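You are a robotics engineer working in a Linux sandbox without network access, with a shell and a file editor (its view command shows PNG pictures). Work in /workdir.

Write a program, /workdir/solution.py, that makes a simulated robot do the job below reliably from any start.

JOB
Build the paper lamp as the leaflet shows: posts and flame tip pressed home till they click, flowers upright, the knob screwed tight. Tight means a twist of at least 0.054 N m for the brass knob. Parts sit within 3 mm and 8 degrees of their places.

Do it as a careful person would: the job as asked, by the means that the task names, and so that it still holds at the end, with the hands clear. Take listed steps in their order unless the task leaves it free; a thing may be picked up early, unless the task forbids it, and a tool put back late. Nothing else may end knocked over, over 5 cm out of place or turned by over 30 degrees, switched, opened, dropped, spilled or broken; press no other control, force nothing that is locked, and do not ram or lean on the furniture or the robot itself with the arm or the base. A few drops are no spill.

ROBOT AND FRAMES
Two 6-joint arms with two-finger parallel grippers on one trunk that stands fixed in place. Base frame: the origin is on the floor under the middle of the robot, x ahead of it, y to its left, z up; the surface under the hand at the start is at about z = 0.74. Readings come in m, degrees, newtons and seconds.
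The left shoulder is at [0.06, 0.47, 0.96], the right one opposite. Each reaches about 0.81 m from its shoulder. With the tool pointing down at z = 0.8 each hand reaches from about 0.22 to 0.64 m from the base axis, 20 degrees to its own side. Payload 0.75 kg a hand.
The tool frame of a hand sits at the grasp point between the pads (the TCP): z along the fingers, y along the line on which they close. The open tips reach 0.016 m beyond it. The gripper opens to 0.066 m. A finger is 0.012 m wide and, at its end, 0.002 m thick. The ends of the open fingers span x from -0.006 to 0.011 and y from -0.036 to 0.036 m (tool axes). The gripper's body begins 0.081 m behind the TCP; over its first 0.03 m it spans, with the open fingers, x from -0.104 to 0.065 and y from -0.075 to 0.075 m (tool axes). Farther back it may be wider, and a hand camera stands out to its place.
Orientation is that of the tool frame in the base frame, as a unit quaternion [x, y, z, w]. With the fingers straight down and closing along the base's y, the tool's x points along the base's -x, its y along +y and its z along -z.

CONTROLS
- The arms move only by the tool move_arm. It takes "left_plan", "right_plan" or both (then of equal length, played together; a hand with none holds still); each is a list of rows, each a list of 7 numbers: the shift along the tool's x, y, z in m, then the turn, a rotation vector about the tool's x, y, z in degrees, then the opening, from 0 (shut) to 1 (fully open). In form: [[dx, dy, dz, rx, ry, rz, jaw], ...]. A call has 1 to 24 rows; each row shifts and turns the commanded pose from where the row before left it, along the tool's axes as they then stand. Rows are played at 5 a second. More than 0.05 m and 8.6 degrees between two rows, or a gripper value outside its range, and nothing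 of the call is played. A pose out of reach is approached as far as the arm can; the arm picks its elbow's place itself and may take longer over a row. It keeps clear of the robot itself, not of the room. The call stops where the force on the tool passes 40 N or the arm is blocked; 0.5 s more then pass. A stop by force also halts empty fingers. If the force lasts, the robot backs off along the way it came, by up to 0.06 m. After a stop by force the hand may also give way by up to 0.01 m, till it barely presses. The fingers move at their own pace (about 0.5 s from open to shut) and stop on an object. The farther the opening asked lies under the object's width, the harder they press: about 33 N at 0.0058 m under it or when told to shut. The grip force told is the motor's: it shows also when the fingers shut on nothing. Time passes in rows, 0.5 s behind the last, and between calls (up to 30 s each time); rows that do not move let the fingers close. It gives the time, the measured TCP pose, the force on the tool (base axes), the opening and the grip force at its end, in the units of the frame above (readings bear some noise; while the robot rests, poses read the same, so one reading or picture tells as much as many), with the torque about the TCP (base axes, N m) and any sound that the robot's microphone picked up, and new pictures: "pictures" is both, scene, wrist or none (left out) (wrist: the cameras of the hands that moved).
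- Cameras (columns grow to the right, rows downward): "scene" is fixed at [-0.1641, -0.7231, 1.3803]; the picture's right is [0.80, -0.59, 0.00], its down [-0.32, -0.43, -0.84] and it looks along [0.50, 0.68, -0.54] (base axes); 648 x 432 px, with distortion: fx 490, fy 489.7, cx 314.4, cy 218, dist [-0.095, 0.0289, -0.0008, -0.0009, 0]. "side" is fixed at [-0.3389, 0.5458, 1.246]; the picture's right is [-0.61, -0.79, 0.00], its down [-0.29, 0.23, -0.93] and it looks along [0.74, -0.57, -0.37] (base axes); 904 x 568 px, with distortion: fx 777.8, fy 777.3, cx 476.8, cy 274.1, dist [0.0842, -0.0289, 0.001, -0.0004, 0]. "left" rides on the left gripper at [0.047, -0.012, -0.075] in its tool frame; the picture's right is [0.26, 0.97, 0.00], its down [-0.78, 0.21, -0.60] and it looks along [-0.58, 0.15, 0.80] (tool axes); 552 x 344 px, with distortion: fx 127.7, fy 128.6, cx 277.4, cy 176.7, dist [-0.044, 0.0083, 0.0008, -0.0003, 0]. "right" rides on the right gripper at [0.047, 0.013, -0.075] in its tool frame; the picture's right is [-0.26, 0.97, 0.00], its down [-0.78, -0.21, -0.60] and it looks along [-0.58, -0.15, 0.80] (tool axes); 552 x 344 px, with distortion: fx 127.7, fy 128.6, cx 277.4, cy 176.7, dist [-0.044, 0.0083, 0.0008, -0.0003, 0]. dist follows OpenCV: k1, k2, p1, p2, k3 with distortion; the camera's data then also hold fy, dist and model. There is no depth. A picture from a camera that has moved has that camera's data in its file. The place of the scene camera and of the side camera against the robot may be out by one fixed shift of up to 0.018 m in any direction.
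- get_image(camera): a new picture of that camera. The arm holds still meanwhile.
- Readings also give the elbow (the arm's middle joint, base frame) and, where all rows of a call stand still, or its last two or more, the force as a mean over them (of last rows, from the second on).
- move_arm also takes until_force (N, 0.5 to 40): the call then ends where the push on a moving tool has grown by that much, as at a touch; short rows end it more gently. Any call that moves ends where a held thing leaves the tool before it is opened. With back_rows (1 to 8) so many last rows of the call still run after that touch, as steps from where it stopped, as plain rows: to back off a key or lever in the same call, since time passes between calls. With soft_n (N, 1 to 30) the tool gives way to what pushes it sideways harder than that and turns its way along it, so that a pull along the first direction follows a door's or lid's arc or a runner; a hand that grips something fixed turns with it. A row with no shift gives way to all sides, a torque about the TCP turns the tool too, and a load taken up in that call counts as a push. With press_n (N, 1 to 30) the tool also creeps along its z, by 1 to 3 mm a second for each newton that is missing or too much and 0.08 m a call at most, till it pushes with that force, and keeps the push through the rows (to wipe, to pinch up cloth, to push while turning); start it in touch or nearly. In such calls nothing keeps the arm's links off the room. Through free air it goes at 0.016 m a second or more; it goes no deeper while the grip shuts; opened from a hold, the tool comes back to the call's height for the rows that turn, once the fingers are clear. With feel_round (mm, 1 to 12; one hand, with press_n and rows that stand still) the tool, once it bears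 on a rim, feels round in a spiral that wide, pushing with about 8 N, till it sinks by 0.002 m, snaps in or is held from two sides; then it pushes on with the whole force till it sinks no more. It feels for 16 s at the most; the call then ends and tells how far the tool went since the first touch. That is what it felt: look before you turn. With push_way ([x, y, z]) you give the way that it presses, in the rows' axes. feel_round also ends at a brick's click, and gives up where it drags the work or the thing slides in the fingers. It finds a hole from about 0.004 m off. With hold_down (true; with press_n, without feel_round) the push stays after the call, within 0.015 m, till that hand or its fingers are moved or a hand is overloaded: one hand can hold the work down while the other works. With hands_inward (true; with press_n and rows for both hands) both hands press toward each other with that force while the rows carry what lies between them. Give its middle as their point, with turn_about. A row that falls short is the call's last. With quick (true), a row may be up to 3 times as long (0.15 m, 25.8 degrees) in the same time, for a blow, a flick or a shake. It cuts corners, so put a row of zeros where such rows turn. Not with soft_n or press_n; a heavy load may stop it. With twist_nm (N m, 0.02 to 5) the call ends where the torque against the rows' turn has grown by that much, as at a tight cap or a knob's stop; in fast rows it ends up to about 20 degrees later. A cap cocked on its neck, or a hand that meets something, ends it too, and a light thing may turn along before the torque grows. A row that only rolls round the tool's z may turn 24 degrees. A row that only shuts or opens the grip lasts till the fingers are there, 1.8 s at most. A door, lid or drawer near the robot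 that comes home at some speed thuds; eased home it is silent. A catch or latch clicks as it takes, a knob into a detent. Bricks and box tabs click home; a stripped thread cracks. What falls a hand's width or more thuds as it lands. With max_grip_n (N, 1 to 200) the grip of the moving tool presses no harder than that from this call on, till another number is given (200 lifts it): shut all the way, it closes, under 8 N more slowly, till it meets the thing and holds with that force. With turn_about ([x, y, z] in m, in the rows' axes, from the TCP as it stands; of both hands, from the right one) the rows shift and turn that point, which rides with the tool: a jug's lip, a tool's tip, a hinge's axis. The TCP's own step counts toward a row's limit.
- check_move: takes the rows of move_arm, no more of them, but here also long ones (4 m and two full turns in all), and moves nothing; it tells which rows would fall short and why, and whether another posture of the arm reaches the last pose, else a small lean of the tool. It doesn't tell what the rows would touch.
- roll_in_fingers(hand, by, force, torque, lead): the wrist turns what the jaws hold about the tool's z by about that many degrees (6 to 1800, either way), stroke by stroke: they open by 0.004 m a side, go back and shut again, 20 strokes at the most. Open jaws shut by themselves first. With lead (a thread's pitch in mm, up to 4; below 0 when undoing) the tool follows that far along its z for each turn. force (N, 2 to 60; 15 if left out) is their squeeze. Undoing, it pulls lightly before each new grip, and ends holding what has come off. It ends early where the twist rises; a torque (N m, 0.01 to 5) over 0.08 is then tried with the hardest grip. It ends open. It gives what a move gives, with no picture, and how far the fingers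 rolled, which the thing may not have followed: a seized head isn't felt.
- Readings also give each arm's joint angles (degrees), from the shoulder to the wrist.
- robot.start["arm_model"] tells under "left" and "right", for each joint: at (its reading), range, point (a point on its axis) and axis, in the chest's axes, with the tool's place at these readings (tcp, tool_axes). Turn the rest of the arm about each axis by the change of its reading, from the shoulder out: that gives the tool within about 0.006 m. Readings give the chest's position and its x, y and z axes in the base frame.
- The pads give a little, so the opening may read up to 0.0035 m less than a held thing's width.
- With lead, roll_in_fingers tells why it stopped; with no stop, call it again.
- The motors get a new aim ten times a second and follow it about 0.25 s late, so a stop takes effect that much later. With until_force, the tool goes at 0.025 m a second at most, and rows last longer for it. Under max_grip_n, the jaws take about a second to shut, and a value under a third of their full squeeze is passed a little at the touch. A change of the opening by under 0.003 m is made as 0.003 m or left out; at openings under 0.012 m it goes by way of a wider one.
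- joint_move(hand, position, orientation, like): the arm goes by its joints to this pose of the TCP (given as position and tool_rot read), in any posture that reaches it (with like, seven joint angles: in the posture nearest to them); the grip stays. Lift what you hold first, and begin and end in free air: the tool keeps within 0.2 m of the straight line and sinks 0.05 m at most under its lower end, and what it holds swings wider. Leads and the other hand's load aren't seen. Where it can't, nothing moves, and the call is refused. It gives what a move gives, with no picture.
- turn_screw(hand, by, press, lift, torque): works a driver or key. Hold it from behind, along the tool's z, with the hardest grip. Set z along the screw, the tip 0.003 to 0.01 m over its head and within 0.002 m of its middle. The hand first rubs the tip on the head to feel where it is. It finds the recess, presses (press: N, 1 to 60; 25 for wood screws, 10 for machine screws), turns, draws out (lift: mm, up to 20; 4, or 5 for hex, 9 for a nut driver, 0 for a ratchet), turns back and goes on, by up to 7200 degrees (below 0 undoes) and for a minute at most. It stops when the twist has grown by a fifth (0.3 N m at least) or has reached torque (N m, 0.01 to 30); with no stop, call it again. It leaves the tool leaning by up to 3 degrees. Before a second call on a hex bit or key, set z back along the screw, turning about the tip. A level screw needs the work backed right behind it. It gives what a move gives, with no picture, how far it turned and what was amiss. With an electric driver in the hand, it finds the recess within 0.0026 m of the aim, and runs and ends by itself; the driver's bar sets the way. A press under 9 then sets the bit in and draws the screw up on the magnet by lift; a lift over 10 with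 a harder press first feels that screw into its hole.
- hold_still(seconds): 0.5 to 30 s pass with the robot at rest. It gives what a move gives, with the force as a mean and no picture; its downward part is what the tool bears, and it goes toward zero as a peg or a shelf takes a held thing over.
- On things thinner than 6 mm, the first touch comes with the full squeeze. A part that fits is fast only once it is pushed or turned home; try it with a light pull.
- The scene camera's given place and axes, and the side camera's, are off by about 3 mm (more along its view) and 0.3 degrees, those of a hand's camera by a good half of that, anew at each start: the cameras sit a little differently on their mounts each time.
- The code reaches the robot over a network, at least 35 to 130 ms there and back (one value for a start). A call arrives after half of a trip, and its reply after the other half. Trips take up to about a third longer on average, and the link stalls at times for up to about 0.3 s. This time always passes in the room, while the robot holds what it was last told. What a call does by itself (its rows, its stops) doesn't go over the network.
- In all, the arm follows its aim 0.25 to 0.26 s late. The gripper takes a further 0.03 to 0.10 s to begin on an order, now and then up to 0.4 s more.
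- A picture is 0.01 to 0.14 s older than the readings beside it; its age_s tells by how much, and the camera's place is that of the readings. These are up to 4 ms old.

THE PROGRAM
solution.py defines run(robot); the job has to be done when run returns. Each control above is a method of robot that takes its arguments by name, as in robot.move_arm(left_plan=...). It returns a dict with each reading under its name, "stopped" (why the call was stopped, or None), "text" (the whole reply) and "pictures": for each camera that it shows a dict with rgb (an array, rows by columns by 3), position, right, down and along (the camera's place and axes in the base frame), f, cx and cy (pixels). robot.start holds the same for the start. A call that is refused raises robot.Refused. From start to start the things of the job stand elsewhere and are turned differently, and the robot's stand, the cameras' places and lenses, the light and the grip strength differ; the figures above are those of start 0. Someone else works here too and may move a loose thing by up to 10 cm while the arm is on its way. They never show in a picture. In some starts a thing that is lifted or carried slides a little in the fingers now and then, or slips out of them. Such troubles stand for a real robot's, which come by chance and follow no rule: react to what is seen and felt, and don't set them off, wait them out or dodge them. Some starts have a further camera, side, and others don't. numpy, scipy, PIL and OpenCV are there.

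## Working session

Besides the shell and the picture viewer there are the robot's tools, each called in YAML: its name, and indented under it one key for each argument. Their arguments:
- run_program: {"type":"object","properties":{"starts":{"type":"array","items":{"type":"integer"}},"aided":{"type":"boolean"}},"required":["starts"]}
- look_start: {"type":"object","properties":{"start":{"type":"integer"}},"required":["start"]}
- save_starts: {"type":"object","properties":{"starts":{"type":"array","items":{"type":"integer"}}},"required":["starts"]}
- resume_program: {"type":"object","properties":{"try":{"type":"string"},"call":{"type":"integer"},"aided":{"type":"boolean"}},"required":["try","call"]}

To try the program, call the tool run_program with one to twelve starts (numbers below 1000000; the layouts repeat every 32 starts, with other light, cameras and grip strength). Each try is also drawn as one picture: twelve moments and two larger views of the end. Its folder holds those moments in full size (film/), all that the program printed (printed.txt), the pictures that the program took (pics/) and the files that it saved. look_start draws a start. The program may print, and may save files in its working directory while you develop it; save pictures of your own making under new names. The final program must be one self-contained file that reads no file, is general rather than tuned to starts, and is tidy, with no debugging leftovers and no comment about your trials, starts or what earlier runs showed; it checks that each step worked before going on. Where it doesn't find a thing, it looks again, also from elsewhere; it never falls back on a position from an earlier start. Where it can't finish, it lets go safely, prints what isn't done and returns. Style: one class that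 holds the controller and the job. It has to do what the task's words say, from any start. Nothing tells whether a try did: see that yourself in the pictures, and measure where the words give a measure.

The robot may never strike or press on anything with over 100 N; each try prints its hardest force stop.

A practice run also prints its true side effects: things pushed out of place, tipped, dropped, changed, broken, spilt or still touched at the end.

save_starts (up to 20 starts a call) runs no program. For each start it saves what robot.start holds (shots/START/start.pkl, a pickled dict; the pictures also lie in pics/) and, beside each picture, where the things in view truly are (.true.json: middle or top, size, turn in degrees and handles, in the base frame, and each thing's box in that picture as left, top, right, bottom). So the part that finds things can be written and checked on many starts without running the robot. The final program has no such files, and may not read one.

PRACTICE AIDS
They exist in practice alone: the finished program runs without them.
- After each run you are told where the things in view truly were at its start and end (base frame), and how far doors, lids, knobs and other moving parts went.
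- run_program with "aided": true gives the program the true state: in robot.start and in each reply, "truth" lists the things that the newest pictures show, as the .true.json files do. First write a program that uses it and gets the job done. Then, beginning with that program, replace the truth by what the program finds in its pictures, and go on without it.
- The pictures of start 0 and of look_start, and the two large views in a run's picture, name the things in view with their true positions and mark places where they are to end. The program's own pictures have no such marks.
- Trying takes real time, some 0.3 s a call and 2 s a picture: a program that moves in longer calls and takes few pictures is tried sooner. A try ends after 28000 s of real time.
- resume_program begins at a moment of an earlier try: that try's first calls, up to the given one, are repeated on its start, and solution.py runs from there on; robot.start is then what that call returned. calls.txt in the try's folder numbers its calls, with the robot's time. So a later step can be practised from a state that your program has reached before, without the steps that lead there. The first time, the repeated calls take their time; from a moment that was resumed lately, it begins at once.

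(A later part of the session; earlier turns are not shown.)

```bash
cd /workdir && cat src/80_handle.py
```

```text
    # Finding parts.

    def nearest_arm(self, point):
        return min(self.arms, key=lambda arm: self.span(arm, point) + (arm.held is not None))

    @staticmethod
    def span(arm, point):
        return norm((point - SHOULDER[arm.side] - arm.errors[12:])[:2])

    def close_views(self, point, count=2, span=0.13):
        arm, views = self.nearest_arm(point), []
        self.make_room(arm)
        for _ in range(count):
            view = self.inspect(arm, point, span, views)
            views += [view] if view else []
        return views

    def make_room(self, arm):
        if self.other(arm).held is None:
            self.park(self.other(arm))

    def confirm(self, thing):
        """Looks closely where a part is thought to lie; True, and its pose made exact, where it is there."""
        size = norm(thing.shape.high - thing.shape.low)
        views = self.close_views(middle_of(thing), 2, 0.11 + 0.4 * size)
        if not views:
            return False
        fit = fit_part(views, thing, 0.003, 8 if size < 0.1 else 2)
        if fit.quality * fit.contrast < 0.3 or fit.quality < 0.6:
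            near = [each for each in sightings(views, thing, 2)
                    if norm(apply(each.pose, thing.shape.middle) - middle_of(thing)) < 0.05]
            fit = max([fit, *near], key=lambda each: each.quality * each.contrast)
        note("confirm", thing.name, fit.quality, fit.contrast, 1e3 * (fit.pose[:3, 3] - thing.pose[:3, 3]))
        if fit.quality < 0.52 or fit.contrast < 0.2:
            return False
        thing.pose, thing.sure = fit.pose, True
        return True

    def search(self, near):
        """Ever more views: round a point, then over the whole board, from near and from farther off."""
        if near is not None:
            yield self.close_views([*near[:2], MAT_Z], 3, 0.2)
        for span, arm in itertools.product((0.2, 0.27), [arm for arm in self.arms if arm.held is None]):
            self.make_room(arm)
            views = []
            for point in SURVEY[arm.side]:
                views += filter(None, [self.inspect(arm, [*point, MAT_Z], span, views[-1:])])
            yield views

    def find(self, thing):
        """Makes sure of where a loose part lies."""
        if thing.pose is not None and self.confirm(thing):
            return
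        near, thing.pose = None if thing.pose is None else middle_of(thing), None
        for views in self.search(near):
            for fit in sightings(views, thing)[:2]:
                note("sighting", thing.name, fit.quality, fit.contrast, 1e3 * apply(fit.pose, thing.shape.middle))
                thing.pose = fit.pose
                if fit.quality * fit.contrast > 0.12 and self.confirm(thing):
                    return
                thing.pose = None
        raise Stuck("the %s is not to be found" % thing.name)

    # Planning how to take and place.

    def stance(self, arm, thing, way, place, grasp, rise, ignore=()):
        """The easiest way for an arm to have this hold on a part at a place, with room to come, go and rise."""
        found = []
        for spin in way.spins:
            tool = place @ spin @ grasp
            path = []
            for each in (shifted(tool, Z * rise), tool, tool @ pose(-Z * 0.04)):
                q = self.solve(arm, each)
                if q is None or self.comfort(q) < 2:
                    break
                path.append(q)
            else:
                ease = min(self.comfort(q) for q in path)
                found.append(Record(cost=max(0, 22 - ease) ** 2 / 200 + 0.1 * (abs(path[1][5]) + abs(path[1][3])),
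                                    arm=arm, way=way, spin=spin, grasp=grasp, path=path))
        best = None
        for each in sorted(found, key=lambda each: each.cost):
            if best is None or each.cost < best.cost:
                gap = self.clearance(arm, each.path, way.opening, [thing, *ignore], alone=True).min()
                each.cost += max(0, 0.006 - gap) * 150
                if gap > 0 and (best is None or each.cost < best.cost):
                    best = each
        return best

    def stances(self, thing, way, place, rise, ignore=()):
        """The stances of both arms for each hold, best first."""
        found = []
        for arm, (dislike, grasp) in itertools.product(self.arms, way.holds):
            stance = self.stance(arm, thing, way, place, grasp, rise, ignore)
            if stance:
                stance.cost += dislike / 2
                found.append(stance)
        return sorted(found, key=lambda each: each.cost)

    @staticmethod
    def best(choices, thing):
        if not choices:
            raise Stuck("the %s is out of reach" % thing.name)
        return choices[0]

    @staticmethod
    def pair(takes, places):
        """The best stances in which one arm both takes a part and places it, or None."""
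        pairs = [Record(cost=take.cost + place.cost, take=take, place=place) for take in takes for place in places
                 if take.arm is place.arm and take.grasp is place.grasp]
        return min(pairs, key=lambda each: each.cost, default=None)

    def at_seat(self, thing, seat):
        way = HANDLING[kind_of(thing)]
        return self.stances(thing, way, shifted(self.lamp[0].pose @ seat, Z * way.free), way.rim + 0.02 - way.free)

    def at_rest(self, thing, ways=HANDLING):
        way = ways.get(kind_of(thing))
        return self.stances(thing, way, thing.pose, way.lift) if way else []

    def route(self, thing, seat):
        """The best way to bring a part to its seat, with one hand or from hand to hand, or None."""
        places = self.at_seat(thing, seat)
        routes = [self.pair(self.at_rest(thing), places)]
        for take in self.at_rest(thing, PASSING):
            routes += [Record(cost=take.cost + place.cost + 0.7, take=take, place=place)
                       for place in places if place.arm is not take.arm]
        return min(filter(None, routes), key=lambda each: each.cost, default=None)

    @staticmethod
    def gap_round(thing, place, others):
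        """The gap that a part at this place would leave to the others."""
        points = apply(place, thing.shape.skin)
        return min(distance(other.shape, apply(inverse(other.pose), points)).min()
                   for other in others if other.pose is not None and other is not thing)

    def free_places(self, thing):
        """Poses in which a part can be put down on the mat, clear of all else, the nearest first."""
        spots = [np.array([x, y]) for x in (-0.115, -0.065, -0.005) for y in np.arange(-0.39, 0.4, 0.06)]
        for spot in sorted(spots, key=lambda spot: norm(spot - middle_of(thing)[:2])):
            for rest in LOOKS[kind_of(thing)].steady:
                place = resting(thing.shape, rest, spot)
                if self.gap_round(thing, place, [self.board, *self.things]) > 0.02:
                    yield place

    def stopover(self, thing, places):
        """A way to move a part to a free place, or None; if possible one that leads on to one of these stances."""
        def there(stances):
            return list(filter(None, (self.stance(each.arm, thing, each.way, place, each.grasp, each.way.lift)
                                      for each in stances)))

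        takes, best = self.at_rest(thing)[:4] + self.at_rest(thing, ENDWISE), None
        for count, place in enumerate(self.free_places(thing) if takes and places else []):
            second = self.pair(there(places[:3]), places)
            onward = second.cost if second else 10 + 30 * self.span(places[0].arm, place[:3, 3])
            first = self.pair(takes, there(takes)) if best is None or onward < best.total else None
            if first and (best is None or onward + first.place.cost < best.total):
                best = Record(**vars(first), goal=place, onward=onward, total=onward + first.place.cost)
            if best and best.total < 1.3 + 0.006 * count:
                break
        return best

    # Taking and letting go.

    def take(self, thing, stance, freedom=None, pivot=None):
        """Grips a part, after a last look at it from just above."""
        arm, way = stance.arm, stance.way
        arm.way = way
        self.set_opening(arm, way.opening)
        self.travel(arm, stance.path[2])
        view = self.look(arm)
        if freedom is None:
            small = norm(thing.shape.high - thing.shape.low) < 0.1
            freedom, pivot = leeway((0.003, 0.003, 0.0005), 1.5 if small else 0.4, 7 if small else 2), middle_of(thing)
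        fit = fit_edges([view], [thing], freedom, pivot)
        note("take", thing.name, fit.quality, fit.count, 1e3 * (apply(fit.pose, thing.shape.middle) - middle_of(thing)))
        thing.sure = False
        if fit.quality < 0.45:
            raise Stuck("the %s is not where it was" % thing.name)
        thing.pose = fit.pose
        tool = thing.pose @ stance.spin @ stance.grasp
        self.glide(arm, tool @ pose(-Z * 0.015))
        self.glide(arm, tool, 0.008)
        self.settle(arm, tool, 0.0015, 3, (0, 0, 0.012))
        self.set_opening(arm, 0.0)
        note("gripped", arm.width, arm.squeeze, 1e3 * twist_between(tool, self.tool(arm))[:3])
        if not way.width - 0.0045 < arm.width < way.width + 0.003 or arm.width < 0.0004:
            self.let_go(arm)
            raise Stuck("the fingers did not get hold of the %s" % thing.name)
        thing.pose = thing.pose @ stance.spin
        grip = inverse(self.tool(arm)) @ thing.pose
        grip[1, 3] -= apply(grip, apply(stance.grasp, (0.004, 0, 0.012)))[1]
        arm.held, arm.grip, arm.taken, arm.gauge = thing, grip, grip, arm.width
        self.expect_load(arm)

    @staticmethod
    def expect_load(arm):
        slope = jacobian(arm.side, arm.q, SHOULDER[arm.side]) @ (jacobian(arm.side, arm.q)[2] / STIFFNESS)
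        arm.doubt = arm.doubt + np.outer(slope, slope) * 0.5 ** 2

    def rise(self, arm, height):
        self.glide(arm, shifted(self.tool(arm), Z * height), 0.012)

    def relax(self, arm):
        self.follow(arm, [arm.q], free=False)

    def let_go(self, arm):
        """Opens the fingers and draws them back."""
        self.relax(arm)
        arm.held = None
        self.set_opening(arm, arm.way.opening, max_grip_n=200)
        self.expect_load(arm)
        self.glide(arm, self.tool(arm) @ pose(-Z * 0.04), 0.012)

    def see_slide(self, arm, view):
        """Measures how far the held part has slid and swung between the pads, in a view of the other hand's camera."""
        tool, fits = self.tool(arm), []
        pads, freedom = apply(tool, PADS), leeway((0.003, 0, 0.003), (0, 3), 0, tool[:3, :3])
        for swing in (0, 10, -10, 20, -20, 30, -30, 40, -40):
            guess = tool @ pose(PADS, turn(Y * rad(swing))) @ pose(-PADS) @ arm.taken
            fits.append(fit_edges([view], [copy_at(arm.held, guess)], freedom, pads))
            if fits[-1].quality > 0.8:
                break
        best = max(fits, key=lambda fit: fit.quality * fit.count)
        note("swing", best.quality, best.count, (twist_between(np.eye(4), inverse(tool @ arm.taken) @ best.pose) * [1e3, 0, 1e3, 0, 57.3, 0])[::2])
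        if best.quality > 0.55 and abs(unit(view.pose[:3, 3] - middle_of(arm.held)) @ tool[:3, 1]) > 0.4:
            arm.taken = inverse(tool) @ best.pose

    def see_grip(self, arm, views):
        """Measures how the held part sits in the fingers: as it was taken, unless it has clearly slid."""
        thing, tool = arm.held, self.tool(arm)
        thing.pose, pads = tool @ arm.taken, apply(tool, PADS)
        slack = len(views)
        near = fit_edges(views, [thing], slack * leeway((0.0004, 0.0003, 0.0004), (0.4, 0.6), 0.4, tool[:3, :3]), pads)
        wide = near if near.quality > 0.75 else fit_edges(
            views, [thing], leeway((0.003, 0.0005, 0.003), (1, 4), 1, tool[:3, :3]), pads)
        slid = wide.quality > max(0.5, near.quality + 0.22)
        fit = wide if slid else near
        note("grip", near.quality, wide.quality, "SLID" * slid, 1e3 * (inverse(thing.pose) @ fit.pose)[:3, 3])
        arm.grip = inverse(tool) @ fit.pose if fit.quality > 0.35 else arm.taken
        arm.taken = arm.grip if slid or len(views) > 1 else arm.taken
        self.carry_along(arm)
        return fit

    def lift_clear(self, arm):
        for _ in range(8):
            if self.clearance(arm, [arm.q])[0] < 0.008:
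                self.rise(arm, 0.02)

    def pick_up(self, thing, stance):
        self.make_room(stance.arm)
        self.take(thing, stance)
        self.rise(stance.arm, stance.way.lift)
        if self.gap_round(thing, thing.pose, self.lamp) < 0.003:
            self.lift_clear(stance.arm)
        self.see_grip(stance.arm, [self.look(stance.arm)])

    def show(self, giver):
        """Holds a part upright in front of the robot, where the other hand's camera sees how it sits in the fingers."""
        thing, taker = giver.held, self.other(giver)
        meeting = pose(giver.errors[12:] + [0.27, 0, 0.94], turn(Z * MIRROR[giver.side] * np.pi / 2))
        self.park(taker)
        self.travel(giver, self.through(giver, [meeting @ inverse(giver.grip)])[0])
        views = [self.look(giver)]
        self.set_opening(taker, FULL_OPENING)
        views += filter(None, [self.inspect(taker, apply(thing.pose, Z * 0.09), 0.15, (), thing.pose[:3, 1])])
        if len(views) > 1:
            self.see_slide(giver, views[1])
        self.see_grip(giver, views)

    def hand_over(self, giver, choices):
        """The other hand takes the part from the far side, with the first of these ways and holds that has room."""
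        thing, taker, spin = giver.held, self.other(giver), pose((0, 0, 0), turn(Z * np.pi))
        self.show(giver)
        stances, giver.held = [], None
        try:
            for way, grasp in choices:
                path = [self.solve(taker, thing.pose @ spin @ grasp @ pose(-Z * back)) for back in (0, 0.02, 0.04)]
                if all(q is not None for q in path) and self.clearance(taker, path, way.opening, [thing]).min() > 0.002:
                    stances.append(Record(arm=taker, way=way, spin=spin, grasp=grasp, path=path))
            freedom = leeway((0.0007, 0.003, 0.0007), (1, 0.3), 2, thing.pose[:3, :3])
            self.take(thing, self.best(stances, thing), freedom, apply(self.tool(giver), PADS))
        finally:
            giver.held = None if taker.held else thing
        self.let_go(giver)
        self.park(giver)
        self.see_grip(taker, [self.look(taker)])

    def relay(self, thing, route):
        """Moves a part to another place on the mat."""
        note("relay", thing.name, 1e3 * route.goal[:3, 3], route.cost, route.onward)
        self.pick_up(thing, route.take)
        self.put_down(route.take.arm, route.goal @ route.place.spin)
        self.find(thing)

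    def put_aside(self, arm):
        """Sets the held part down at the nearest free place that the hand can get to; a pane goes back into the rack."""
        thing = arm.held
        slots = [slot for slot in SLOTS if self.gap_round(thing, slot, self.things) > 0.01]
        for place in slots if kind_of(thing) == "pane" else self.free_places(thing):
            stance = self.stance(arm, thing, arm.way, place, inverse(arm.grip), arm.way.lift)
            if stance:
                return self.put_down(arm, place @ stance.spin)
        raise Stuck("there is no place to put the %s down" % thing.name)

    def put_down(self, arm, place):
        """Sets the held part down gently."""
        self.travel(arm, self.through(arm, [shifted(place, Z * arm.way.lift) @ inverse(arm.grip)])[0])
        self.see_grip(arm, [self.look(arm)])
        self.glide(arm, shifted(place, Z * 0.008) @ inverse(arm.grip), 0.008)
        self.creep(arm, [shifted(place, Z * height) @ inverse(arm.grip) for height in np.linspace(0.008, -0.002, 5)], False)
        self.let_go(arm)
```

```bash
cd /workdir && cat src/82_insert.py
```

```text
    # Putting parts into the lamp.

    def see_lamp(self, views, shift=0.0015):
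        """Measures where the lamp stands."""
        base = self.lamp[0]
        self.move_lamp(pose([*base.pose[:2, 3], MAT_Z], turn(Z * heading(base.pose))))
        fit = fit_edges(views, self.lamp, leeway((shift, shift, 0.0004), 0.15, 500 * shift))
        note("lamp", fit.quality, fit.count, 1e3 * fit.pose[:3, 3], deg(heading(fit.pose)), fit.sigma)
        if fit.quality < 0.5 and shift < 0.006:
            return self.see_lamp(views, 0.006)
        if fit.quality < 0.45:
            base.sure = False
            raise Stuck("the lamp is not where it was")
        self.move_lamp(fit.pose)
        return self.see_lamp(views, 0.001) if shift > 0.004 else None

    def move_lamp(self, place):
        for thing in self.lamp:
            thing.pose = place @ thing.seat

    def offset(self, arm, seat):
        """How far the held part's origin is from its seat."""
        return arm.held.pose[:3, 3] - (self.lamp[0].pose @ seat)[:3, 3]

    def over(self, arm, seat, height, aside=(0, 0), lean=(0, 0, 0)):
        """The tool pose that has the held part this far over its seat, leaning by a rotation vector."""
        return twisted(self.lamp[0].pose @ seat, np.r_[aside, height, lean]) @ inverse(arm.grip)

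    def sight(self, arm, watched=False):
        """Measures the lamp and the held part, also through the other hand's camera where that watches."""
        views = [self.look(arm)]
        self.see_lamp(views)
        if watched:
            view = self.look(self.other(arm))
            fit = fit_edges([view], self.lamp, leeway(0.001, 0.2, 0.2), arm.held.pose[:3, 3])
            note("watcher", fit.quality, fit.count, 1e3 * fit.amount[:3] * 0.001)
            view.pose = inverse(fit.motion) @ view.pose if fit.quality > 0.4 else view.pose
            self.see_slide(arm, view)
            views.append(view)
        self.see_grip(arm, views)

    def height(self, arm, seat):
        return self.offset(arm, seat)[2]

    def lower(self, arm, seat, top, bottom, aside, lean, free):
        """Lowers the held part over its seat, from one height to another."""
        heights = np.linspace(top, bottom, int((top - bottom) / 0.002) + 2)
        self.creep(arm, [self.over(arm, seat, height, aside, lean) for height in heights], free)
        note("lower", 1e3 * (self.offset(arm, seat) - [*aside, bottom]), self.reply[arm.side + "_contact_force"])

    def enter(self, arm, seat, way):
        """Finds the mouth of the seat: leaning, the part dips its lowest corner in and slides home along it."""
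        outward = (self.lamp[0].pose @ seat)[:3, 3] - SHOULDER[arm.side] - arm.errors[12:]
        corners = [self.lamp[0].pose[:3, :3] @ unit(np.array([*corner, 0])) for corner in CORNERS]
        toward = max(corners, key=lambda corner: corner @ outward - sum(
            self.solve(arm, self.over(arm, seat, height, lean=np.cross(Z, corner) * rad(way.lean + 2))) is None
            for height in (0, way.rim + 0.012)))
        lean, clear = np.cross(Z, toward) * rad(way.lean), way.rim + 0.005
        for attempt in range(12):
            aside = self.random.normal(size=2) * min(attempt, 4) * 0.0003 - toward[:2] * way.lead
            self.lower(arm, seat, clear + 0.004, clear, aside, lean, True)
            self.sight(arm)
            self.lower(arm, seat, clear, way.rim - 0.003, aside, lean, False)
            for force in (0, 1, 2, 3):
                if self.height(arm, seat) < way.inside:
                    break
                goal = self.over(arm, seat, way.rim - 0.004, aside + 1.6 * toward[:2] * way.lead, lean)
                self.glide(arm, goal, 0.002, push=force * (toward * way.lead * 400 - Z))
                note("slide", 1e3 * self.offset(arm, seat), self.reply[arm.side + "_contact_force"])
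            self.sight(arm)
            if self.height(arm, seat) < way.inside or arm.held.clicked:
                return
            self.rise(arm, 0.008)
        raise Stuck("the %s does not find its seat" % arm.held.name)

    def pane_over(self, arm, seat, corner, tilt, swing=0.0):
        """The tool pose that has a pane's near lower corner this far from its groove's mouth, the far one tilted up."""
        place = pose(PANE_CORNERS[0] + corner + Z * HANDLING["pane"].rim, turn(Z * rad(swing)) @ turn(-Y * rad(tilt)))
        return self.lamp[0].pose @ seat @ place @ pose(-PANE_CORNERS[0]) @ inverse(arm.grip)

    def pane_corners(self, arm, seat):
        """How far the held pane's lower corners are from the mouths of their grooves."""
        corners = apply(inverse(self.lamp[0].pose @ seat) @ arm.held.pose, PANE_CORNERS)
        return corners - PANE_CORNERS - Z * HANDLING["pane"].rim

    def hover(self, arm, seat):
        """Holds the tilted pane over its near groove; True where the cameras then show it there."""
        self.creep(arm, [self.pane_over(arm, seat, Z * height, 5) for height in np.linspace(0.021, 0.015, 4)])
        self.sight(arm, True)
        return norm(self.pane_corners(arm, seat)[0] - Z * 0.015) < 0.004

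    def thread_near_corner(self, arm, seat, aim, spread):
        """Dips the tilted pane's near corner into its groove, and mends the aim; True where it sinks in."""
        wanted = np.array([0.0006, self.random.normal() * spread, 0.0])
        heights = np.linspace(0.013, -0.003, 8)
        self.creep(arm, [self.pane_over(arm, seat, wanted + aim + Z * height, 5) for height in heights], False)
        near = self.pane_corners(arm, seat)[0]
        note("near", 1e3 * near, 1e3 * wanted[1], 1e3 * aim)
        aim[:2] = np.clip(aim - 0.3 * (near - wanted), -0.0012, 0.0012)[:2]
        return near[2] < -0.0012

    def thread_far_corner(self, arm, seat):
        """Levels the pane about its near corner; True where the far one has sunk into its groove as well."""
        for attempt in range(6):
            swing = self.random.normal() * min(attempt, 3) * 0.15
            self.glide(arm, self.pane_over(arm, seat, [0.0005, 0, -0.005], 5, swing), 0.003, free=False)
            if self.pane_corners(arm, seat)[0, 2] > -0.0025:
                return False
            tools = [self.pane_over(arm, seat, [-0.0005, 0, -0.005], tilt, swing) for tilt in np.linspace(5, 1, 6)]
            self.creep(arm, tools, False)
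            note("far", 1e3 * self.pane_corners(arm, seat).ravel(), swing)
            if self.pane_corners(arm, seat)[1, 2] < -0.0018:
                return True
        return False

    def seen_in_grooves(self, arm, seat, count):
        """Whether both cameras show so many of the pane's lower corners in their grooves."""
        self.sight(arm, True)
        corners = self.pane_corners(arm, seat)[:count]
        note("corners", 1e3 * corners.ravel())
        return (np.abs(corners[:, :2]) < 0.0024).all() and (corners[:, 2] < -0.001).all()

    def thread(self, arm, seat):
        """Threads a pane into both grooves while the other hand's camera watches, and lets it down."""
        way, watcher = HANDLING["pane"], self.other(arm)
        place = self.lamp[0].pose @ seat
        self.set_opening(watcher, FULL_OPENING)
        if not self.inspect(watcher, apply(place, Z * (way.rim + 0.01)), 0.12, (), place[:3, 1]):
            raise Stuck("the other hand cannot watch the pane")
        self.sight(arm, True)
        aim = np.zeros(3)
        for attempt in range(20):
            if (self.hover(arm, seat) and self.thread_near_corner(arm, seat, aim, min(attempt, 4) * 0.00015)
                    and self.seen_in_grooves(arm, seat, 1)
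                    and self.thread_far_corner(arm, seat) and self.seen_in_grooves(arm, seat, 2)):
                break
            self.glide(arm, shifted(self.tool(arm), Z * (0.021 - self.pane_corners(arm, seat)[:, 2].min())), 0.005, free=False)
        else:
            raise Stuck("the pane does not find its grooves")
        self.park(watcher)
        heights = np.arange(0.001, way.free + 0.001, 0.002)
        path = self.through(arm, [self.over(arm, seat, height) for height in heights])
        last = min(heights[self.clearance(arm, path, way.opening, [arm.held]) > 0.002], default=way.free)
        for height in (0.12, 0.102, 0.07, 0.035, last):
            self.glide(arm, self.over(arm, seat, height), 0.005, free=False)
            note("down", 1e3 * self.offset(arm, seat), 1e3 * height)
            if self.height(arm, seat) > height + 0.006:
                raise Stuck("the pane jams in its grooves")

    def press(self, arm, goal, most, travel):
        """Pushes down toward a tool pose, ever harder, until it clicks or the hand slides on too far."""
        for force in range(4, most, 3):
            here = self.tool(arm)
            self.follow(arm, self.through(arm, [shifted(goal, Z * (here[2, 3] - goal[2, 3]))]), push=-Z * force)
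            note("press", force, 1e3 * (self.tool(arm)[:3, 3] - goal[:3, 3]), self.reply[arm.side + "_contact_force"])
            if arm.held.clicked or self.tool(arm)[2, 3] < goal[2, 3] - travel:
                break
        self.relax(arm)

    def held_stance(self, arm, seat):
        """The stance in which an arm can put its part in as it holds it, or None."""
        way = HANDLING[kind_of(arm.held)]
        place, grasp = shifted(self.lamp[0].pose @ seat, Z * way.free), inverse(arm.grip)
        if arm.way is not way or distance(arm.held.shape, apply(grasp, PADS)) > 0.002:
            return None
        return self.stance(arm, arm.held, way, place, grasp, way.rim + 0.02 - way.free)

    def sits(self, arm, thing):
        """Looks at the part last put in, from several sides; False, and the part loose again, where it is not in its place."""
        views, spin = [self.look(arm)], 2 * (len(HANDLING[kind_of(thing)].spins) < 5)
        self.lamp.pop()
        for _ in range(3):
            top = apply(self.lamp[0].pose @ thing.seat, Z * thing.shape.high[2])
            views += filter(None, [self.inspect(arm, top, 0.13, views, thing.pose[:3, 1])])
            self.see_lamp(views[-2:])
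            thing.pose = self.lamp[0].pose @ thing.seat
            fit = fit_edges(views[-2:], [thing], leeway((0.001, 0.001, 0.004), 2, spin), middle_of(thing))
            off = twist_between(thing.pose, fit.pose)
            note("misfit", thing.name, fit.quality, fit.count, 1e3 * off[:3], deg(off[3:]), fit.sigma)
            if fit.quality > 0.5 and norm(off[:2]) < 0.003 and off[2] < 0.0028 and norm(off[3:]) < rad(6):
                self.lamp.append(thing)
                return True
        thing.pose, thing.sure = fit.pose, fit.quality > 0.6
        return False

    def adopt(self, thing, seat):
        """From now on the part moves with the lamp."""
        thing.seat = seat
        self.lamp.append(thing)
        self.move_lamp(self.lamp[0].pose)

    def put_in(self, stance, seat):
        """Puts the held part into its seat and lets go of it."""
        arm, way, seat = stance.arm, stance.way, seat @ stance.spin
        thing, kind = arm.held, kind_of(arm.held)
        self.make_room(arm)
        self.travel(arm, stance.path[0])
        self.sight(arm)
        if kind == "pane":
            self.thread(arm, seat)
        else:
            self.enter(arm, seat, way)
            self.glide(arm, self.over(arm, seat, way.rest - 0.001), 0.003, push=-Z * 1.0)
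            note("in", 1e3 * self.offset(arm, seat))
        if kind in PRESSING and not thing.clicked:
            self.press(arm, self.over(arm, seat, 0), 30, 0.004)
        if kind == "knob":
            self.start_thread(arm)
            seat = shifted(seat, Z * way.rest)
        self.adopt(thing, seat)
        self.let_go(arm)
        self.move_lamp(self.lamp[0].pose)

    def press_on_top(self, thing):
        """Pushes a post or the flame home from its top, where the fingers cannot slide."""
        way = PRESSING[kind_of(thing)]
        stance = self.best(self.stances(thing, way, thing.pose, 0.01), thing)
        arm, seat = stance.arm, thing.seat
        self.make_room(arm)
        self.take(thing, stance, leeway((0.0005, 0.0005, 0.0007), 1.2, 0.5), thing.pose[:3, 3])
        self.press(arm, self.over(arm, seat @ stance.spin, 0), 32, 0.012)
        self.let_go(arm)
        self.move_lamp(self.lamp[0].pose)

    def drag_lamp(self, goal):
        """Slides the base over the mat by the candle in its ring."""
        base, candle = self.lamp[:2]
        way, move = HANDLING["candle"], np.append(goal - base.pose[:2, 3], 0)
        ends = [(stance, self.solve(stance.arm, shifted(candle.pose @ stance.spin @ stance.grasp @ pose(-Z * 0.04), move)))
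                for stance in self.stances(candle, way, candle.pose, 0.01)]
        stance = self.best([stance for stance, q in ends if q is not None and self.comfort(q) > 5
                            and self.clearance(stance.arm, [q], way.opening, self.lamp, alone=True)[0] > 0.01], candle)
        arm = stance.arm
        self.make_room(arm)
        self.take(candle, stance)
        seat, level = candle.seat @ stance.spin, self.tool(arm)[2, 3]
        for _ in range(8):
            move, before = np.append(goal - base.pose[:2, 3], 0), candle.pose[:3, 3]
            if norm(move) < 0.005:
                break
            goal_tool = shifted(self.tool(arm), unit(move) * min(norm(move), 0.03))
            goal_tool[2, 3] = level
            self.glide(arm, goal_tool, 0.003, push=1.5 * unit(move) - 0.5 * Z)
            self.move_lamp(shifted(base.pose, (candle.pose[:3, 3] - before) * [1, 1, 0]))
            self.see_lamp([self.look(arm)], 0.003)
            self.carry_along(arm)
            note("drag", 1e3 * self.offset(arm, seat))
        self.let_go(arm)
        self.see_lamp([self.look(arm)])

    # Screwing the knob on.

    def sweep(self, arm, knob, place, grasp):
        """The turns about the knob's axis, clockwise in order, through which an arm can carry a hold on it."""
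        turns = [np.eye(4)]
        for sign in (1, -1):
            last = self.solve(arm, place @ grasp)
            for angle in range(10, 81, 10):
                each = pose((0, 0, 0), turn(Z * sign * rad(angle)))
                q = self.solve(arm, place @ each @ grasp)
                if (q is None or last is None or self.comfort(q) < 8 or np.abs(q - last).max() > rad(35)
                        or self.clearance(arm, [q], HANDLING["knob"].opening, [knob], alone=True)[0] < 0.002):
                    break
                turns, last = [each, *turns] if sign > 0 else [*turns, each], q
        return turns

    def stroke(self, arm, tools, axis):
        """Turns the gripped knob, pressing lightly; gives the twist at the end, as read and from the wrist's lag."""
        self.follow(arm, self.through(arm, tools), push=-Z * 1.5)
        lever = self.tool(arm)[:3, 3] - axis
        moment = self.reply[arm.side + "_moment"] + np.cross(lever, self.reply[arm.side + "_contact_force"])
        return moment[2], twist_between(tools[-1], self.tool(arm))[5] * STIFFNESS[5]

    def start_thread(self, arm):
        place, grasp = arm.held.pose, inverse(arm.grip)
        tools = [place @ each @ grasp for each in self.sweep(arm, arm.held, place, grasp) if heading(each) <= 0]
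        self.stroke(arm, tools, place[:3, 3])

    def see_knob(self, arm, knob):
        """Measures the lamp, and how far the knob still stands over the lid."""
        view = self.look(arm)
        self.see_lamp([view])
        fit = fit_edges([view], [knob], leeway((0.0002, 0.0002, 0.0007), 0, 0))
        if fit.quality > 0.45:
            knob.seat = shifted(knob.seat, Z * (fit.pose[2, 3] - knob.pose[2, 3]))
            self.move_lamp(self.lamp[0].pose)
        note("knob", fit.quality, 1e3 * (knob.seat[2, 3] - SEATS["knob"][0][2, 3]))
        return knob.seat[2, 3] - SEATS["knob"][0][2, 3]

    def tighten(self, knob):
        """Screws the knob down stroke by stroke; the grip is so light that it slips before the lamp turns along."""
        way = HANDLING["knob"]
        choices = [(stance, self.sweep(stance.arm, knob, knob.pose @ stance.spin, stance.grasp))
                   for stance in self.stances(knob, way, knob.pose, 0.01)]
        stance, turns = self.best(sorted(choices, key=lambda each: each[0].cost + 20 / len(each[1])), knob)
        arm, twists, step = stance.arm, self.twists, PITCH * (len(turns) - 1) / 36
        self.make_room(arm)
        arm.way = way
        self.set_opening(arm, way.opening)
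        self.travel(arm, stance.path[2])
        self.see_knob(arm, knob)
        self.glide(arm, knob.pose @ stance.spin @ stance.grasp, 0.008)
        done = len(turns) - sum(heading(each) < 0 for each in turns)
        for _ in range(int(0.011 / max(step, 1e-4))):
            gap = self.see_knob(arm, knob)
            tools = [knob.pose @ stance.spin @ each @ stance.grasp for each in turns]
            self.follow(arm, self.through(arm, tools[:done][::-1]))
            self.settle(arm, tools[0], 0.0012, 3)
            self.set_opening(arm, 0.0, max_grip_n=SCREWING_GRIP)
            if abs(arm.width - way.width) > 0.004:
                raise Stuck("the fingers did not get hold of the knob")
            twists.append(self.stroke(arm, tools, knob.pose[:3, 3]))
            note("stroke", len(turns), *twists[-1], arm.squeeze, arm.width)
            self.relax(arm)
            self.set_opening(arm, way.opening, max_grip_n=200)
            knob.seat, done = shifted(knob.seat, -Z * min(step, max(gap, 0))), len(turns)
            if len(twists) > 6 and gap < 0.0018:
                read, felt = (twists[-3:] - np.median(twists[:int(len(twists) * 0.6)], axis=0)).T
                if read.mean() > TIGHT and felt.min() > 1.6 * TIGHT:
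                    print("The knob is tight, with about %.2f N m." % felt.mean())
                    return self.let_go(arm)
        raise Stuck("the knob does not get tight")
```

```bash
cd /workdir && cat src/85_job.py src/90_run.py; cat lg.sh; cat dev/hooks.py dev/full.py
```

```text
    # The job.

    def add(self, name, shape, place=None):
        self.things.append(make_thing(name, shape, place))
        return self.things[-1]

    def built_in(self, thing):
        return any(thing is part for part in self.lamp)

    def loose(self, kind):
        return [thing for thing in self.things if kind_of(thing) == kind and not self.built_in(thing)]

    def take_stock(self):
        """Calibrates both arms while they look over the board, and finds the parts."""
        self.find_board()
        base = self.add("base", BASE, pose(Z * MAT_Z))
        base.seat, base.sure, self.lamp = np.eye(4), True, [base]
        for count, (slot, bed) in enumerate(zip(SLOTS, BEDS), 1):
            self.add("pane %d" % count, PANE, slot).sure = True
            self.add("post %d" % count, POST, bed).sure = True
        views = []
        for arm in (self.right, self.left):
            self.park(self.other(arm))
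            views += self.calibrate(arm, SURVEY[arm.side])
        for name, shape in (("lid", LID), ("candle", CANDLE), ("flame", FLAME), ("knob", KNOB)):
            thing = self.add(name, shape)
            for fit in sightings(views, thing)[:1]:
                note("found", name, fit.quality, fit.contrast, 1e3 * apply(fit.pose, shape.middle))
                thing.pose = fit.pose
                for view in views:
                    view.blockers.append(make_thing(name, shape, fit.pose, 0.002))
        with contextlib.suppress(Stuck):
            self.see_lamp(views, 0.003)

    def site_cost(self, site):
        """How hard the rest of the lamp would be to build at a site."""
        place, cost = pose([*site, MAT_Z]), 0.0
        for kind, feeder in (("post", self.right), ("pane", self.left), ("lid", self.right)):
            way, thing = HANDLING[kind], self.loose(kind)[0]
            for seat in SEATS[kind]:
                stances = self.stances(thing, way, shifted(place @ seat, Z * way.free), way.rim + 0.02 - way.free, self.lamp)
                cost += min([each.cost ** 2 + (each.arm is not feeder) * (0.4 if kind in PASSING else 9) for each in stances],
                            default=20)
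        return cost

    def choose_site(self):
        """Where the lamp is best built: where it stands, unless the arms reach it badly there."""
        here = self.lamp[0].pose[:2, 3]
        sites = [here] + [np.array([x, y]) for x in (0, -0.045, -0.086) for y in (-0.033, 0, 0.033)]
        costs = [self.site_cost(site) + 2 * (site is not here) + 15 * norm(site - here) for site in sites]
        note("sites", np.array(costs))
        return sites[int(np.argmin(costs))]

    def prepare_site(self):
        """Draws the base within easy reach, and sees to it that the knob can still be had once the lamp stands."""
        site, base, knob = self.choose_site(), self.lamp[0], self.loose("knob")[0]
        here = base.pose[:2, 3]
        ghosts = [make_thing("lamp", FINISHED, shifted(base.pose, np.append(way * (site - here), 0))) for way in (1, 0.5, 0)]
        self.find(knob)
        for _ in range(3):
            self.things += ghosts
            try:
                places = self.stances(knob, HANDLING["knob"], ghosts[0].pose @ SEATS["knob"][0], 0.03, ghosts[1:])
                route = self.pair(self.at_rest(knob), places)
                if not places or (route and route.cost < 3 and self.gap_round(knob, knob.pose, ghosts) > 0.012):
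                    break
                route = self.stopover(knob, places)
            finally:
                del self.things[-len(ghosts):]
            if route:
                self.relay(knob, route)
        if norm(site - here) > 0.01:
            self.drag_lamp(site)

    def fetch(self, thing, seat):
        """Picks a part up, after moving it to a handier place where that is needed."""
        if not thing.sure:
            self.find(thing)
        route = self.route(thing, seat)
        for _ in range(3):
            detour = None if route and route.cost < 2.6 else self.stopover(thing, self.at_seat(thing, seat))
            if not detour or (route and route.cost < detour.onward + detour.take.cost / 2 + 0.8):
                break
            self.relay(thing, detour)
            route = self.route(thing, seat)
        if not route:
            raise Stuck("the %s is out of reach" % thing.name)
        note("route", thing.name, route.cost, route.take.arm.side, route.place.arm.side,
             deg(np.arccos(-route.take.grasp[2, 2])), deg(np.arccos(-route.place.grasp[2, 2])))
        self.pick_up(thing, route.take)

    def get_ready(self, thing, seat):
        """Gets a part into a hand that can put it in; gives that hand's stance at the seat."""
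        kind = kind_of(thing)
        for _ in range(5):
            arm = self.left if self.left.held is thing else self.right
            if arm.held is None:
                self.fetch(thing, seat)
                continue
            stance = self.held_stance(arm, seat)
            if stance:
                return stance
            if kind in PASSING:
                stances = self.at_seat(thing, seat)
                holds = [(each.way, each.grasp) for each in stances if each.arm is not arm and each.cost < stances[0].cost + 2]
                self.hand_over(arm, holds + [(PASSING[kind], grasp) for _, grasp in PASSING[kind].holds])
            else:
                self.put_aside(arm)
        raise Stuck("the %s cannot be held so that it goes in" % thing.name)

    def install(self, thing, seat):
        """Takes a part from wherever it has got to into its seat, and makes it fast."""
        kind = kind_of(thing)
        if not self.built_in(thing):
            stance = self.get_ready(thing, seat)
            self.put_in(stance, seat)
            if not (thing.clicked and kind in PRESSING or self.sits(stance.arm, thing)):
                raise Stuck("the %s does not sit in its place" % thing.name)
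        if kind in PRESSING and not thing.clicked:
            self.press_on_top(thing)
            if not thing.clicked:
                self.press_on_top(thing)
            if not thing.clicked:
                print("No click was heard from the %s, though it was pressed hard." % thing.name)
        if kind == "knob":
            self.tighten(thing)

    def next_part(self, kind, seat):
        """Of the like parts that are left, the one that is easiest to bring to a seat."""
        parts = self.loose(kind)
        if len(parts) == 1:
            return parts[0]
        routes = [self.route(part, seat) if part.sure else None for part in parts]
        return parts[int(np.argmin([route.cost + 0.1 * k if route else np.inf for k, route in enumerate(routes)]))]

    def withdraw(self, arm):
        """Backs a hand away from what it is close to; one that holds a built-in part lets go first."""
        if self.emptied(arm):
            arm.held = None
        if arm.held is not None and not self.built_in(arm.held):
            self.lift_clear(arm)
        elif arm.held is not None or self.clearance(arm, [arm.q])[0] < 0.015:
            self.let_go(arm)
            self.move_lamp(self.lamp[0].pose)

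    def persist(self, step, *arguments, tries=6):
        """Does a step, and after a mishap frees the hands, looks again and begins it anew."""
        for attempt in range(tries):
            try:
                if not self.lamp[0].sure:
                    self.find_lamp()
                return step(*arguments)
            except (Stuck, self.robot.Refused) as reason:
                print("Trouble: %s." % reason)
                note("TROUBLE", reason)
                for arm in self.arms:
                    with contextlib.suppress(Stuck, self.robot.Refused):
                        self.withdraw(arm)
                if attempt == tries - 1:
                    raise Stuck(reason) from None

    def find_lamp(self):
        self.find(self.lamp[0])
        self.move_lamp(self.lamp[0].pose)

    def build(self):
        self.take_stock()
        for kind, seats in SEATS.items():
            if kind == "post":
                self.persist(self.prepare_site)
            for seat in seats:
                self.persist(self.install, self.next_part(kind, seat), seat)
                checkpoint(self, kind)

    def left_to_do(self):
        steps = [kind for kind, seats in SEATS.items() for _ in seats]
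        return [*steps[max(len(self.lamp) - 1, 0):], "tightening the knob"]

    def finish(self):
        """Puts down what is still held and takes both hands away."""
        for arm in self.arms:
            with contextlib.suppress(Stuck, self.robot.Refused):
                if arm.held is not None:
                    self.put_aside(arm)
                self.park(arm)


def run(robot):
    builder = LampBuilder(robot)
    try:
        builder.build()
        print("The lamp is built.")
    except (Stuck, robot.Refused) as reason:
        print("Not finished, because %s. Not done: %s." % (reason, ", ".join(builder.left_to_do())))
    finally:
        builder.finish()
#!/bin/bash
# lg.sh RUN [grep -v pattern] [n]
grep -v " look \|${2:-zzzz}" runs/$1*/log.txt | cut -c9-220 | sed 's/  */ /g' | head -${3:-100}
import pickle,time,sys,traceback
np.set_printoptions(precision=2,suppress=True,linewidth=200,floatmode='fixed',sign=' ')
def mmdeg(t): return np.r_[t[:3]*1000,deg(t[3:])]
_LOG=open('log.txt','w'); VIEWS=[]; J=[None]
def say(*a):
    print('[%6.1f #%d]'%(J[0].reply.get('time_s',0) if J[0] else 0,CALLS[0]),*a,file=_LOG,flush=True)
CALLS=[0]
def note(*a): say('  ',*[round(float(x),4 if abs(x)<0.1 else 2) if isinstance(x,(float,np.floating)) else x for x in a])
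class Spy:
    def __init__(s,r): s.r=r; s.start=r.start; s.Refused=r.Refused; s.truth=r.start.get('truth')
    def __getattr__(s,n):
        f=getattr(s.r,n)
        def g(**k):
            CALLS[0]+=1; out=f(**k)
            if out.get('truth'): s.truth=out['truth']
            known=('time_s','left_','right_','chest','left joints allow','right joints allow','stops so far')
            extra=[l for l in out['text'].split('\n') if not l.startswith(known)] if n!='get_image' else []
            if n=='check_move':
                if 'fall short' in out['text']: say('   !! check',out['text'][:160])
                return out
            if out.get('stopped') or extra: say('   !!',n,out.get('stopped'),extra)
            return out
        return g
def pack(v): return dict(rgb=v.rgb.astype(np.uint8),pose=v.pose,focal=v.focal,centre=v.centre,lens=v.lens,free=np.packbits(v.free>0.99),grey=v.grey,opening=v.opening,sure=v.sure,
    blockers=[(b.name,b.pose,b.grow) for b in v.blockers])
_look=LampBuilder.look
def look(s,arm):
    cam=s.camera_at(arm,arm.q); v=_look(s,arm); v.n=len(VIEWS)
    VIEWS.append(dict(pack(v),side=arm.side,eye=arm.eye,call=CALLS[0],truth=s.robot.truth,held=arm.held and arm.held.name,grip=arm.grip,tool=s.tool(arm),lamp=[t.name for t in s.lamp]))
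    say('   look',v.n,arm.side,'sure' if v.sure else 'UNSURE',mmdeg(twist_between(cam,v.pose))); return v
LampBuilder.look=look
MOVES=[]; _send=LampBuilder.send; _follow=LampBuilder.follow; _CUR=[None]
def send(s,arm,aims,opening=None,**o):
    r=dict(side=arm.side,aim0=arm.aim.copy(),aims=np.array(aims),q0=arm.q.copy(),held=arm.held and arm.held.name,follow=_CUR[0]); _CUR[0]=None
    try: _send(s,arm,aims,opening,**o)
    finally: MOVES.append(dict(r,q=arm.q.copy(),call=CALLS[0],force=s.reply[arm.side+'_contact_force'],stopped=s.reply.get('stopped')))
def follow(s,arm,path,opening=None,push=None,free=True,**o):
    _CUR[0]=dict(path=np.array(path),push=push,free=free); _follow(s,arm,path,opening,push,free,**o)
LampBuilder.send=send; LampBuilder.follow=follow
def checkpoint(j,kind): save(j,'%02d'%len(j.lamp))
def F(j,arm): return j.reply[arm.side+'_contact_force']
def guarded(fn):
    def run(robot):
        if globals().get('RESUME'):
            j=J[0]=object.__new__(LampBuilder); d,CALLS[0]=pickle.load(open('/workdir/runs/'+RESUME,'rb')); vars(j).update(d); j.robot=Spy(robot)
            for a in j.arms: a.way=getattr(a,'way',HANDLING['candle'])
            for t in j.things: t.clicked=getattr(t,'clicked',False)
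            for t in j.things: t.shape=globals()[kind_of(t).upper()]
        else: j=J[0]=LampBuilder(Spy(robot))
        try: fn(j)
        except Exception: say(traceback.format_exc()); print(traceback.format_exc()[-100:])
        pickle.dump(VIEWS,open('views.pkl','wb')); pickle.dump(MOVES,open('moves.pkl','wb'))
    return run
def save(j,tag):
    r=j.robot; j.robot=None; rp=j.reply; j.reply={k:v for k,v in rp.items() if k!='pictures'}
    masks=[a.masks for a in j.arms]
    for a in j.arms: a.masks={}
    pickle.dump((vars(j),CALLS[0]),open(f'state_{tag}.pkl','wb')); j.robot=r; j.reply=rp
    for a,m in zip(j.arms,masks): a.masks=m
    say('SAVED',tag,CALLS[0])
def truth(j,name): return [t for t in j.robot.truth if t['name']==name]
LampBuilder.named=lambda s,k:[t for t in s.things if kind_of(t)==k]
@guarded
def run(j):
    try:
        if not globals().get('RESUME'): j.build()
        else:
            steps=[(k,s) for k,ss in SEATS.items() for s in ss]
            for n in range(len(j.lamp)-1,len(steps)):
                k,s=steps[n]
                if n==2: j.persist(j.prepare_site)
                j.persist(j.install,j.next_part(k,s),s); checkpoint(j,k)
        say('ALL DONE')
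    except Stuck as e: say('GAVE UP',e,traceback.format_exc()[-600:]); print('GAVE UP',e)
    j.finish()
```

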